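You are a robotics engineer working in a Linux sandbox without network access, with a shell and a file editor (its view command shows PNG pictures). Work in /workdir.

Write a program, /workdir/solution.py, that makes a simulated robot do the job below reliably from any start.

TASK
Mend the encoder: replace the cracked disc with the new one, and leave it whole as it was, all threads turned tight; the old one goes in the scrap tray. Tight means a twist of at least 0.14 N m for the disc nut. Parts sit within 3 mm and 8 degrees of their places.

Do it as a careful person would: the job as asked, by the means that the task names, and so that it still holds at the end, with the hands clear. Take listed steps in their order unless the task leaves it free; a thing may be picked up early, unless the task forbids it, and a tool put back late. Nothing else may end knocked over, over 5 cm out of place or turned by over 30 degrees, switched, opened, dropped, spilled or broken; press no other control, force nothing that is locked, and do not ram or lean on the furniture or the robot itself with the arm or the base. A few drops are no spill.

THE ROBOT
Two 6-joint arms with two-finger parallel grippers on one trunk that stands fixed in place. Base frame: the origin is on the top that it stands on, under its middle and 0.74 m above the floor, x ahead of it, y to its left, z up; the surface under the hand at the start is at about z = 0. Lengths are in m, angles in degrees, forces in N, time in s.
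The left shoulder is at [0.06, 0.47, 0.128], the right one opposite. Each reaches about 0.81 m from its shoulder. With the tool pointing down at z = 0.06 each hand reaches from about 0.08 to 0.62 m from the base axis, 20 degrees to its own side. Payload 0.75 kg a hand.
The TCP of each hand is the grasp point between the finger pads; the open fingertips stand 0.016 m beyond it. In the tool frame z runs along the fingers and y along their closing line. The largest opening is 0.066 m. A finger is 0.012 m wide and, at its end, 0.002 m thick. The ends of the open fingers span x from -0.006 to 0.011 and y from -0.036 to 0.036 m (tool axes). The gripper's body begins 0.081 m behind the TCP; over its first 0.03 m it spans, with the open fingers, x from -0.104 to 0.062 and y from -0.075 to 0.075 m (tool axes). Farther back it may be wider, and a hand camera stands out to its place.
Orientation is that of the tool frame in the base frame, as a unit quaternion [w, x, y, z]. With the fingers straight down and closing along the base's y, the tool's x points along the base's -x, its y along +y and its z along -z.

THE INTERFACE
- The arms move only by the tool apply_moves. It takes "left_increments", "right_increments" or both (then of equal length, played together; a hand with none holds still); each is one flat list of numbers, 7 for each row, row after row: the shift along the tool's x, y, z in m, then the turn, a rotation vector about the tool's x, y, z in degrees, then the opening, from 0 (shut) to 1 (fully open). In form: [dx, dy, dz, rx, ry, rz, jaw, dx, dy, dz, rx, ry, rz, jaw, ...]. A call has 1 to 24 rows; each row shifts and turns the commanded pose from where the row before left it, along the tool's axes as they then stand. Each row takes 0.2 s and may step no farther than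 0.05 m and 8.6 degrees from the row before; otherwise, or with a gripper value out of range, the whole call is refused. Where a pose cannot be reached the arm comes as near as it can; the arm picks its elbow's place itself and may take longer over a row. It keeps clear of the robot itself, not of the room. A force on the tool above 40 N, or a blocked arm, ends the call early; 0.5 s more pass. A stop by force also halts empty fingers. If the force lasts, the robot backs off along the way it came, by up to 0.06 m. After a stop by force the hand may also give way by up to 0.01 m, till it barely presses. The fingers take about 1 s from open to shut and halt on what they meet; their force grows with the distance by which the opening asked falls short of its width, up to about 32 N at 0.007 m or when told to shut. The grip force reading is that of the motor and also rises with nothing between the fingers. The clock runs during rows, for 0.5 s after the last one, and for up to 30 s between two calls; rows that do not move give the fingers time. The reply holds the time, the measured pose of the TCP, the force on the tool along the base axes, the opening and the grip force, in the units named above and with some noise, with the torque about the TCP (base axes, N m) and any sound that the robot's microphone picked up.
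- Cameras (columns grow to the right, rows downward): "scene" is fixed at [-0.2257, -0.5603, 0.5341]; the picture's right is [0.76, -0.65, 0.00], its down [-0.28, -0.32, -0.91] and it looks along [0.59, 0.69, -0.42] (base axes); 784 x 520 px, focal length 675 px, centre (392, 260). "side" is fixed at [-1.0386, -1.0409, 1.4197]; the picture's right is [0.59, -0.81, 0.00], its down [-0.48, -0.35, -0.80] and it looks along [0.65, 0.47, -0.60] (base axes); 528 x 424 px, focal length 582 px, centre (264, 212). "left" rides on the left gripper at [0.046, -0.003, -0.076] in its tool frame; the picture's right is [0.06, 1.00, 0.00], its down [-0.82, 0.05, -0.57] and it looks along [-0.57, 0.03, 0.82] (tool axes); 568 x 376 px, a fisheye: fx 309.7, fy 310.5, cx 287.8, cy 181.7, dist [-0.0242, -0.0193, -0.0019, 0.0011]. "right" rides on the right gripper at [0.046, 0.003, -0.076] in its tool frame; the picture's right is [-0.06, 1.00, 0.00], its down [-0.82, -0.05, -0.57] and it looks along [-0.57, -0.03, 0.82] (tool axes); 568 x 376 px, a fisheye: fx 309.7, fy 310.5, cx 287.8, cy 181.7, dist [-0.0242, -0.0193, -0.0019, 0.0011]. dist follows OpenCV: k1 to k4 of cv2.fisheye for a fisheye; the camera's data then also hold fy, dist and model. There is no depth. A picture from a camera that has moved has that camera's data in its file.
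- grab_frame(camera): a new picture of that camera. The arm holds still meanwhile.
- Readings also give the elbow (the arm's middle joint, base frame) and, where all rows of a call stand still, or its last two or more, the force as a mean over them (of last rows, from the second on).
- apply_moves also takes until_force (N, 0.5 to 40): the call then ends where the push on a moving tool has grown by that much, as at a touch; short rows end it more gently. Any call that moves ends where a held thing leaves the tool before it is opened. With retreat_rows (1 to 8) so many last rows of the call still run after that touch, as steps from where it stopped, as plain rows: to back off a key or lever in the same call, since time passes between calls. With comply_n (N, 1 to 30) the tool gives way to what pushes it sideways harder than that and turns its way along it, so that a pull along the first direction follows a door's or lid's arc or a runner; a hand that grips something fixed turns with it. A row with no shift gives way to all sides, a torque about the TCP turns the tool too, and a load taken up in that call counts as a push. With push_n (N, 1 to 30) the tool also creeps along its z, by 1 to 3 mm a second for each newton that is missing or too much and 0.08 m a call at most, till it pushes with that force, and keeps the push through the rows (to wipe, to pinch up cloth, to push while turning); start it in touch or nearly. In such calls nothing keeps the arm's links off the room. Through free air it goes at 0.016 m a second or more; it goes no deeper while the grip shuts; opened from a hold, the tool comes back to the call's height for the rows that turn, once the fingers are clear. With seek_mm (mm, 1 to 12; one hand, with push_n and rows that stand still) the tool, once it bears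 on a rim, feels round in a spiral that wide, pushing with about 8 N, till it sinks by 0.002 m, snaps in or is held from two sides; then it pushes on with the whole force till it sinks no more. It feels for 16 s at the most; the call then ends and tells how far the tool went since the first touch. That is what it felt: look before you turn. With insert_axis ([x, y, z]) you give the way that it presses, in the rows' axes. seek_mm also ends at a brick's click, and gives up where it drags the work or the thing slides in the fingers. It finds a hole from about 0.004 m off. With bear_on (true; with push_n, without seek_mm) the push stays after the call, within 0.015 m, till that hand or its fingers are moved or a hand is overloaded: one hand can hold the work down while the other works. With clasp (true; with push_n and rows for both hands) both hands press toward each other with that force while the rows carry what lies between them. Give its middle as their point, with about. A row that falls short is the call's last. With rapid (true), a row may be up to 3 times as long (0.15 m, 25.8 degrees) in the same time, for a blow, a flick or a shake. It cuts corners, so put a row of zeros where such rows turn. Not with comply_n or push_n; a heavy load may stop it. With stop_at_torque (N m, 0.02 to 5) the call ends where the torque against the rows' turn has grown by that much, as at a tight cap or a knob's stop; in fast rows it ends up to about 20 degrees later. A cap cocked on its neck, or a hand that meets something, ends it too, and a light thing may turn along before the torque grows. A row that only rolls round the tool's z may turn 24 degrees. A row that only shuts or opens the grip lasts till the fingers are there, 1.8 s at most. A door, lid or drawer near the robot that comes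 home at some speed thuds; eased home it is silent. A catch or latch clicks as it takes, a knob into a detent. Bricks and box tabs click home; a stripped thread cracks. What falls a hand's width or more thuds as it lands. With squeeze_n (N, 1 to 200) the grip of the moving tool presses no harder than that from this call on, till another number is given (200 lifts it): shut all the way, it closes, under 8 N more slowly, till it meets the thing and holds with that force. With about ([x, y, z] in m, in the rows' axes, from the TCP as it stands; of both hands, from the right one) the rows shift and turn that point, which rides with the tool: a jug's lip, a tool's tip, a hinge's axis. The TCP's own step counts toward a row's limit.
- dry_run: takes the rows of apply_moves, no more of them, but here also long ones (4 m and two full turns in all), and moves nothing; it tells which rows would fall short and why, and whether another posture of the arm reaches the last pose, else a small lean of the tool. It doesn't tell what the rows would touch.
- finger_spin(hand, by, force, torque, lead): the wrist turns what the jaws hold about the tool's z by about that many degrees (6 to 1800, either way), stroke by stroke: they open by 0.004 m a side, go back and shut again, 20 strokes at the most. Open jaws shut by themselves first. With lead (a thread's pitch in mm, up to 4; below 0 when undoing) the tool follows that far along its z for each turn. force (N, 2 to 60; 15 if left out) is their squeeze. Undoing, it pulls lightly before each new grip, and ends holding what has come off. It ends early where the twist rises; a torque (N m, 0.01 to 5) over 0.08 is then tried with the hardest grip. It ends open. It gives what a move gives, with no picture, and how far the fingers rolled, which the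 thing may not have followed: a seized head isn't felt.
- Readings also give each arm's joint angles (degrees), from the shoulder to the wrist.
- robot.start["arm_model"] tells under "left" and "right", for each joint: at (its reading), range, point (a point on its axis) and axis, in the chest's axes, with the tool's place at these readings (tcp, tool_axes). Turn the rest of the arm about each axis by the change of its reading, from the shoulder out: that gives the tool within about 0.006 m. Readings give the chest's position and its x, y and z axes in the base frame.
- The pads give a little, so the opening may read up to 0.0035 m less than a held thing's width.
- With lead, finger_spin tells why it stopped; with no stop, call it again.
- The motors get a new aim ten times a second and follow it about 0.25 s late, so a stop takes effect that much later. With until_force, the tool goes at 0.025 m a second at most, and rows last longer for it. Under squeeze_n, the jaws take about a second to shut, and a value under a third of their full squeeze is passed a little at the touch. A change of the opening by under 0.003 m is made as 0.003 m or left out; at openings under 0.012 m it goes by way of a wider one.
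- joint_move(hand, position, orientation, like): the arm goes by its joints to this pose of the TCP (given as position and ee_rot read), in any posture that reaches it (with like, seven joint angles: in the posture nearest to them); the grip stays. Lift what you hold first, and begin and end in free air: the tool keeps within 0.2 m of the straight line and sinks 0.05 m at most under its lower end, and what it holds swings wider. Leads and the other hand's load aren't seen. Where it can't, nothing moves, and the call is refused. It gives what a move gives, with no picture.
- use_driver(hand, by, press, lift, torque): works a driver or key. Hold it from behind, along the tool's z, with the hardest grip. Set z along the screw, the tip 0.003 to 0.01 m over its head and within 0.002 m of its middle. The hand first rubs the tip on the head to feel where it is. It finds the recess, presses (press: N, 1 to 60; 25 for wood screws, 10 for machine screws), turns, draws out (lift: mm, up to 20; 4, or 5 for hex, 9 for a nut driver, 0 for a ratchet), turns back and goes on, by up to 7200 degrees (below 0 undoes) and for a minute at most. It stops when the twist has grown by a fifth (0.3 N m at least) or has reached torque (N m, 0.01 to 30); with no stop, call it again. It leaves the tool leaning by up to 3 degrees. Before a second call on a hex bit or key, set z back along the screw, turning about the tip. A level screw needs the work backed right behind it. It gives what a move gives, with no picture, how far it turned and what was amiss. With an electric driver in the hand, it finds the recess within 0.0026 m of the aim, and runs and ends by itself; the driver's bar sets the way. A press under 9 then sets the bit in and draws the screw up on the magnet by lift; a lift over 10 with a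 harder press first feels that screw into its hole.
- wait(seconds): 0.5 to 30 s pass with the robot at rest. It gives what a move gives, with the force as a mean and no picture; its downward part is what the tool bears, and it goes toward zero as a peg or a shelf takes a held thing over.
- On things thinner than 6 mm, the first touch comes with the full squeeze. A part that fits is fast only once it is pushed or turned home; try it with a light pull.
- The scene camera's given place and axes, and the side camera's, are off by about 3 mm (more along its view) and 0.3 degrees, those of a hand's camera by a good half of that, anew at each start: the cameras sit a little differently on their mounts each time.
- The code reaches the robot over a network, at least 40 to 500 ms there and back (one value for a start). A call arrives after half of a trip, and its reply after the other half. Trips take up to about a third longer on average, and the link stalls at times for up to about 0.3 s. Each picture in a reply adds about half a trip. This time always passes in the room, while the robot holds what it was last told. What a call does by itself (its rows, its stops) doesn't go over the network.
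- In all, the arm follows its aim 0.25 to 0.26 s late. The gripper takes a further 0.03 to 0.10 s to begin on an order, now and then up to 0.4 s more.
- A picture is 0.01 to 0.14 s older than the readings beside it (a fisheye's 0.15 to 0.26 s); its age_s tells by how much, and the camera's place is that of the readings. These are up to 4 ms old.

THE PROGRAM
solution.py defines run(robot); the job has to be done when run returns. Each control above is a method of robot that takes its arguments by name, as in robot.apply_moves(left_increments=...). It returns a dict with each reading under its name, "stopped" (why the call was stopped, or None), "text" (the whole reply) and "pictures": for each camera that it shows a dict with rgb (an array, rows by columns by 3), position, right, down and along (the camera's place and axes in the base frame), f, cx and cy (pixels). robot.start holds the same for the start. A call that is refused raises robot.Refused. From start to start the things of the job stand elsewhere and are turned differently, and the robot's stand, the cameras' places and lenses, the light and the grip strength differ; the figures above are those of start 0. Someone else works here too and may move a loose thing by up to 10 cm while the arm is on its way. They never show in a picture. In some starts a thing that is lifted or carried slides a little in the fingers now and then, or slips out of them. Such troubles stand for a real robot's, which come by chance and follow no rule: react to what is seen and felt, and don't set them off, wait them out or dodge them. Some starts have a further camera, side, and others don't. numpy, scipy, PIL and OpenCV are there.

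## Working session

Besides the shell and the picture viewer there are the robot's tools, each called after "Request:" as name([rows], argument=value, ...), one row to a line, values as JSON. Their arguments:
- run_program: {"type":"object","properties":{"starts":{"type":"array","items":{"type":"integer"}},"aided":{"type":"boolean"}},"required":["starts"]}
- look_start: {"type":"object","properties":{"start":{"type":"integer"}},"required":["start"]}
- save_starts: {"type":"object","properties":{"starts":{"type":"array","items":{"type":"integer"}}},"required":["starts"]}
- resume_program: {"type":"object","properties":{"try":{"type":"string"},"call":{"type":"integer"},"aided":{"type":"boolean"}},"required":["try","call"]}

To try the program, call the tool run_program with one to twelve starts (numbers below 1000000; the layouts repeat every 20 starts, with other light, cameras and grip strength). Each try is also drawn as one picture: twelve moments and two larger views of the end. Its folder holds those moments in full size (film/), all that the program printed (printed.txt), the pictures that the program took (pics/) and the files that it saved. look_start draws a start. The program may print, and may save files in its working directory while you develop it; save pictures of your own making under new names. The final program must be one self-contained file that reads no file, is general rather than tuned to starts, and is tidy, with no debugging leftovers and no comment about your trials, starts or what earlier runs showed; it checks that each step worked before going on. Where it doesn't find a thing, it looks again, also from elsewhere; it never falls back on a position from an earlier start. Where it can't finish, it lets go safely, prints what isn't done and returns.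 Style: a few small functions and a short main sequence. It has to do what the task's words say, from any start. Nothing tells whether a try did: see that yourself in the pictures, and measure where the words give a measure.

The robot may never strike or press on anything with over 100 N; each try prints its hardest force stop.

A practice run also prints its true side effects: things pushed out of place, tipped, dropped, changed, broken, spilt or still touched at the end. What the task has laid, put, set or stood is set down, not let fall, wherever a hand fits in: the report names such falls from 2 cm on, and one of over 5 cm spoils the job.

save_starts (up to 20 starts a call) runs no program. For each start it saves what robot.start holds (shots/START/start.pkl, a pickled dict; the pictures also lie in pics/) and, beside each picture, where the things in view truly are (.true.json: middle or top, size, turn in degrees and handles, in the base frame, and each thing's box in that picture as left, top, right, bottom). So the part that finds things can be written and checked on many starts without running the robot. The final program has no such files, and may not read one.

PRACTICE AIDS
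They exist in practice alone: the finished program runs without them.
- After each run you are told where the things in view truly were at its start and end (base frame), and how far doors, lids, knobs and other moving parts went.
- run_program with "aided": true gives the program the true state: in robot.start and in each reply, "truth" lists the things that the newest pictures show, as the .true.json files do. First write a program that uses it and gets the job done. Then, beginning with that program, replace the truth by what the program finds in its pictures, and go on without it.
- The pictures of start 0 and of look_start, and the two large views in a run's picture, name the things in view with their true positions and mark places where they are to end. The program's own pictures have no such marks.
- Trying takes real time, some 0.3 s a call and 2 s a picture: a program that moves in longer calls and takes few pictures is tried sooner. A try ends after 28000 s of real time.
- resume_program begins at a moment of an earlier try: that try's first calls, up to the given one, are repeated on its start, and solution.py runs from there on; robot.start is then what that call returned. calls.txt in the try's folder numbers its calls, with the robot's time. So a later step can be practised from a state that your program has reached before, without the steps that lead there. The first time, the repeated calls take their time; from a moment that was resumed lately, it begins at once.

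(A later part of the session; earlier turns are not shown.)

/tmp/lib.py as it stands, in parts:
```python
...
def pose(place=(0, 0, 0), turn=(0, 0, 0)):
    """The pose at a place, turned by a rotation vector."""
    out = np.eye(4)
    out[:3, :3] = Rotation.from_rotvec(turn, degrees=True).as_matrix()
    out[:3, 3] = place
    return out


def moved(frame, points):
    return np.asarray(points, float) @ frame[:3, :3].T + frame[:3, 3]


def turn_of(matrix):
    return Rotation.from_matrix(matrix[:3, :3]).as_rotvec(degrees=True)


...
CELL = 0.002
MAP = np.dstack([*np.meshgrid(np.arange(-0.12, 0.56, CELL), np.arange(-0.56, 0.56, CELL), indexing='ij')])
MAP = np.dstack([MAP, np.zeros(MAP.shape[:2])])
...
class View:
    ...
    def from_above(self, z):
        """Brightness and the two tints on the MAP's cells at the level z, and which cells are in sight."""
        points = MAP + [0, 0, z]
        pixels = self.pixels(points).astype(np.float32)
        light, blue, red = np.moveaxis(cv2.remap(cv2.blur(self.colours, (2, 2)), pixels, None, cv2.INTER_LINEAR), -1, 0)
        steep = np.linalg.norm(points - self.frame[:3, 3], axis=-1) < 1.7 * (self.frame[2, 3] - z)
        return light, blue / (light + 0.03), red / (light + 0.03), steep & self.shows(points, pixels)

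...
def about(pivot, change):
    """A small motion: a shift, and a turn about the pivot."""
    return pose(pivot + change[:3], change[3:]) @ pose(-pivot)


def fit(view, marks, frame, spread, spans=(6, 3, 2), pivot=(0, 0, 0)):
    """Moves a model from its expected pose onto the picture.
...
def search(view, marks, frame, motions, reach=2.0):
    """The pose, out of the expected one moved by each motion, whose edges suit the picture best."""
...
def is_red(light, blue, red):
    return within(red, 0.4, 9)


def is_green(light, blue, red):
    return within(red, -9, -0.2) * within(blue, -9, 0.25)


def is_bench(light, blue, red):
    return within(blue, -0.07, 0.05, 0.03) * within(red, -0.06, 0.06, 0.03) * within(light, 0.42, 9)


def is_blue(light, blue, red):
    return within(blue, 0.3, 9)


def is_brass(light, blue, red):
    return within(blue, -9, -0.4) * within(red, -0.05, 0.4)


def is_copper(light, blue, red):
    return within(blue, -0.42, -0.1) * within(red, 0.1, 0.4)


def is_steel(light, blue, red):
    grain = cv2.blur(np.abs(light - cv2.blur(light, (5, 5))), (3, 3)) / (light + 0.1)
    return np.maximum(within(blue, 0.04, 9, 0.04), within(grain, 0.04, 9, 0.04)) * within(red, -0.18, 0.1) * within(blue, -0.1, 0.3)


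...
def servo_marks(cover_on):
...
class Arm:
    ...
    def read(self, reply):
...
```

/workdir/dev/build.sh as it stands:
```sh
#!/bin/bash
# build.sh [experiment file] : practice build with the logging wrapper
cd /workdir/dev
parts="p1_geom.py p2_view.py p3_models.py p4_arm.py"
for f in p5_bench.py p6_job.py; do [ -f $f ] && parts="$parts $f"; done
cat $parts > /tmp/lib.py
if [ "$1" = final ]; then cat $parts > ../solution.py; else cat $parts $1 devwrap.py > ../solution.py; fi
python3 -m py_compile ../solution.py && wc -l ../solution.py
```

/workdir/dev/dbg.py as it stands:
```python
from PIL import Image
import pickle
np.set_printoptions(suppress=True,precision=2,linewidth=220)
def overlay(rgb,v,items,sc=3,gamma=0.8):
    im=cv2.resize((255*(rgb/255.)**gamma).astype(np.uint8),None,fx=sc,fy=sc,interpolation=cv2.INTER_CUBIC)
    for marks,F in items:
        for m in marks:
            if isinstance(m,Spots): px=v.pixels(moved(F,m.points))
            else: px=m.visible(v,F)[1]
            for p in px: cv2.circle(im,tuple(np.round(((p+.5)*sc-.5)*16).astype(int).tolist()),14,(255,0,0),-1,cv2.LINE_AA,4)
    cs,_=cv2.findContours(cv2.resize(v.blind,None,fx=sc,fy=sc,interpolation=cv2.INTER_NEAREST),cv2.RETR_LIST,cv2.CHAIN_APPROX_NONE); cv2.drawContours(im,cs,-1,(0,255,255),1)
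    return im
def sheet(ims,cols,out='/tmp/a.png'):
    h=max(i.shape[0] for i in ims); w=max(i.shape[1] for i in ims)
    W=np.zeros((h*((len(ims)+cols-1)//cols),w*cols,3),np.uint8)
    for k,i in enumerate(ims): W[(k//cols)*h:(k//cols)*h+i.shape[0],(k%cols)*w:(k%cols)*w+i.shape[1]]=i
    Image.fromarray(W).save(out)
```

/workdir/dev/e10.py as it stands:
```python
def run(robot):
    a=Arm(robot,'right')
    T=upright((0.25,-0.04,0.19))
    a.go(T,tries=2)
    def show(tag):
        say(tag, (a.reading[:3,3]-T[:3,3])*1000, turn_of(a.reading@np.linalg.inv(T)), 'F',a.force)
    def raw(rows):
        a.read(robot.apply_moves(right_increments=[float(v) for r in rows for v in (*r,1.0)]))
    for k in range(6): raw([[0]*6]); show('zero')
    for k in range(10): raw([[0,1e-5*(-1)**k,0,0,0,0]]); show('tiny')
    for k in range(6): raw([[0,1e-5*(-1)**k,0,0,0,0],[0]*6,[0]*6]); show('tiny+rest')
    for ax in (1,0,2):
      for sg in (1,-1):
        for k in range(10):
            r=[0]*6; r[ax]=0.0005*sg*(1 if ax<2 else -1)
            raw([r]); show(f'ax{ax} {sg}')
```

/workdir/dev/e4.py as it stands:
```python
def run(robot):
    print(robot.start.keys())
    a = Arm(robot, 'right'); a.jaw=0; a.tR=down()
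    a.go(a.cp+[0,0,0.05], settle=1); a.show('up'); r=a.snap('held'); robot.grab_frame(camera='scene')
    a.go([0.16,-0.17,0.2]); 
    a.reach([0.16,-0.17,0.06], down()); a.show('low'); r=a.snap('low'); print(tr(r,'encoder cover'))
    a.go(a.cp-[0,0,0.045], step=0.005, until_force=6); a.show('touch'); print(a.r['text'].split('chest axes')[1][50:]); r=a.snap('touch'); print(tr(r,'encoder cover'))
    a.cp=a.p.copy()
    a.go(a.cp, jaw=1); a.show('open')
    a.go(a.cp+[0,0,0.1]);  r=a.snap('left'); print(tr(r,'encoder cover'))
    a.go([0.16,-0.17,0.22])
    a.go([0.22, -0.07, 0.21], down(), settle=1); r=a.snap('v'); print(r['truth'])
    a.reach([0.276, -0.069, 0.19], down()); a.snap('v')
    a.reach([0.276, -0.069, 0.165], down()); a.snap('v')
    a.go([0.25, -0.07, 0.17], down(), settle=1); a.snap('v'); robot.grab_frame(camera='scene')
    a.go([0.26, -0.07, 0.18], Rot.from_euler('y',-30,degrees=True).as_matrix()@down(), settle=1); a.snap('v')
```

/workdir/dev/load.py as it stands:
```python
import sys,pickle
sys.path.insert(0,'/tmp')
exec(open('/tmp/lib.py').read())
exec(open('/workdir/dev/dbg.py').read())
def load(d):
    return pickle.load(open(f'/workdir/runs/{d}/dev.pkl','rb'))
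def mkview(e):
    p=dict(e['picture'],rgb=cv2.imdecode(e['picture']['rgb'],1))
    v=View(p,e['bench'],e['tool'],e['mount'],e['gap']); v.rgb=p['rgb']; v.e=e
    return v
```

```bash
cd /workdir; cat > dev/p5_bench.py <<'E'


# ---------------------------------------------------------------- finding things

SERVO_SPREAD = [0.004] * 3 + [2] * 3
SERVO_PIVOT = (0, 0, 0.13)


def shifts(reach, step, heights=(0,)):
    steps = np.arange(-reach, reach + step / 2, step)
    return np.array([pose((x, y, z)) for x in steps for y in steps for z in heights])


def patches(mask, least):
    """The cells of each patch on a map with at least this area, largest first."""
    count, labels = cv2.connectedComponents(mask.astype(np.uint8))
    found = sorted((MAP[labels == k] for k in range(1, count)), key=len, reverse=True)
    return [cells for cells in found if len(cells) * CELL ** 2 > least]


def fit_servo(view, frame, cover_on):
    """The servo's pose near an expected one, or None if the picture doesn't bear it out."""
    frame, agree = fit(view, servo_marks(cover_on), frame, SERVO_SPREAD, (8, 5, 3, 2), SERVO_PIVOT)
    say('   servo', np.array(agree), frame[:3, 3] * 1000, turn_of(frame))
    return frame if agree[0] > 0.6 and max(agree[1:3]) > 0.6 else None


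def find_servo(view, guess):
    """The pose of a covered servo that stands about here and is turned in any way, or None."""
    marks = servo_marks(True)
    frame, _ = search(view, marks[3:], pose(guess), shifts(0.04, 0.004), 4)
    frame, _ = fit(view, marks[3:], frame, [0.01] * 3 + [0] * 3, (10, 6, 3))
    pivot, angles = moved(frame, SERVO_PIVOT), range(-8, 9, 2)
    tilts = np.array([about(pivot, np.r_[0, 0, 0, a, b, 0]) for a in angles for b in angles])
    found = [search(view, marks[:2], frame @ pose(turn=(0, 0, yaw)), tilts, 3) for yaw in range(-90, 90, 5)]
    return fit_servo(view, max(found, key=lambda pair: pair[1])[0], True)
E
dev/build.sh e10.py; cat > /tmp/t1.py <<'E'
exec(open('/workdir/dev/load.py').read())
import time
say=print
ims=[]
for d in ('012_start1','012_start6','012_start16'):
    D=load(d); print(d, D['truth']['encoder cover']['centre'])
    for e in D['views']:
        v=mkview(e); t=time.time()
        *c,seen=v.from_above(0.135)
        P=patches((is_blue(*c)>0.5)&seen,0.0003)
        print([(p.mean(0)[:2],len(p)) for p in P])
        F=None
        if P:
            F=find_servo(v,P[0].mean(0))
        print(time.time()-t)
        ims.append(overlay(v.rgb,v,[(servo_marks(True),F)] if F is not None else [],1))
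sheet([cv2.resize(i,None,fx=.6,fy=.6,interpolation=cv2.INTER_AREA) for i in ims],6)
E
python3 /tmp/t1.py
```

```text
614 ../solution.py
012_start1 [0.275, -0.02, 0.123]
[(array([ 0.27, -0.02]), 793), (array([ 0.37, -0.17]), 337), (array([ 0.41, -0.07]), 265)]
   servo [1.   1.   1.   0.94] [268.29 -21.76  -2.06] [0.31 0.44 1.27]
0.16986918449401855
[(array([ 0.34, -0.17]), 440), (array([ 0.39, -0.07]), 330)]
   servo [0.14 0.04 0.33 0.11] [ 390.54 -154.59   -2.77] [ 12.05  -2.29 -44.92]
0.16367459297180176
[(array([ 0.26, -0.03]), 832), (array([ 0.31, -0.17]), 433)]
   servo [0.97 1.   1.   0.87] [272.29 -18.15  -6.86] [-1.17  0.07  1.17]
0.15140628814697266
[(array([ 0.26, -0.04]), 1044), (array([0.4 , 0.07]), 100), (array([ 0.34, -0.12]), 81)]
   servo [1.   1.   1.   0.99] [262.51 -40.33   6.41] [-3.03  0.02 -1.44]
0.16505098342895508
[(array([ 0.23, -0.03]), 243), (array([0.38, 0.06]), 115)]
   servo [1. 1. 1. 1.] [257.71 -44.33   4.07] [-2.53  1.07 -2.25]
0.17026805877685547
[]
0.01780104637145996
012_start6 [0.275, 0.03, 0.123]
[(array([0.29, 0.03]), 916)]
   servo [1.   0.86 1.   0.96] [299.33  40.34  -8.19] [-0.71 -4.97  0.05]
0.1576521396636963
[(array([ 0.38, -0.01]), 183)]
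   servo [0.   0.   0.   0.57] [416.6   14.9    2.96] [-8.   -4.86 69.92]
0.15211772918701172
[]
0.01716446876525879
[(array([0.27, 0.03]), 724), (array([0.44, 0.14]), 279), (array([0.49, 0.2 ]), 85)]
   servo [0.88 0.93 1.   0.95] [267.17  32.41  -1.08] [-0.71  0.86  1.67]
0.15833306312561035
[(array([0.34, 0.05]), 436), (array([0.41, 0.14]), 217), (array([0.26, 0.06]), 164)]
   servo [0.11 0.03 0.5  0.15] [386.28   6.49  -1.08] [ -6.28 -13.16 -67.47]
0.15238380432128906
[(array([0.27, 0.05]), 1278)]
   servo [1.   0.91 1.   0.92] [268.24  37.49  -7.95] [ 1.12  1.03 -0.23]
0.15366697311401367
012_start16 [0.125, -0.02, 0.123]
[(array([ 0.31, -0.22]), 263), (array([ 0.35, -0.12]), 222)]
   servo [0.26 0.15 0.33 0.24] [ 356.49 -234.17   -1.39] [  0.29 -10.55   2.02]
0.1627659797668457
[(array([ 0.33, -0.13]), 303), (array([ 0.29, -0.22]), 128), (array([ 0.15, -0.01]), 125), (array([ 0.36, -0.05]), 100)]
   servo [0.27 0.17 0.5  0.06] [ 374.31 -129.42    2.24] [  0.16  -8.46 -90.73]
0.16283488273620605
[(array([ 0.12, -0.03]), 552), (array([ 0.26, -0.23]), 482), (array([ 0.31, -0.13]), 277), (array([ 0.3 , -0.03]), 87)]
   servo [1.   0.99 1.   1.  ] [127.53 -24.81  -1.  ] [-0.07  0.66 -1.79]
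0.16399860382080078
[(array([ 0.32, -0.13]), 146)]
   servo [0.22 0.02 0.5  0.  ] [ 319.89 -191.88   13.08] [-6.71 -2.42 34.63]
0.15055370330810547
[(array([ 0.15, -0.02]), 324), (array([0.34, 0.03]), 103)]
   servo [1.   0.88 1.   0.83] [139.69 -15.29   1.34] [-0.88 -2.71 -0.47]
0.15139341354370117
[(array([ 0.12, -0.02]), 568)]
   servo [0.98 0.95 1.   1.  ] [141.53 -22.42   2.51] [ 0.04 -2.55 -0.74]
0.16116881370544434
```

```bash
cd /workdir; cat > /tmp/t2.py <<'E'
exec(open('/workdir/dev/load.py').read())
ims=[]
for d in ('012_start1','012_start6','012_start16'):
    D=load(d)
    for e in [D['views'][k] for k in (1,2,4)]:
        v=mkview(e)
        *c,seen=v.from_above(0.008)
        row=[np.dstack([c[0]*200]*3)*seen[...,None],np.dstack([is_red(*c),is_green(*c),is_bench(*c)])*255*seen[...,None],np.dstack([is_copper(*c),is_brass(*c),is_steel(*c)])*255*seen[...,None]]
        ims.append(np.vstack([r[40:280,60:500] for r in row]).clip(0,255).astype(np.uint8))
sheet([cv2.resize(i,None,fx=.8,fy=.8,interpolation=cv2.INTER_AREA) for i in ims],5)
E
python3 /tmp/t2.py
```

```text
(no output)
```

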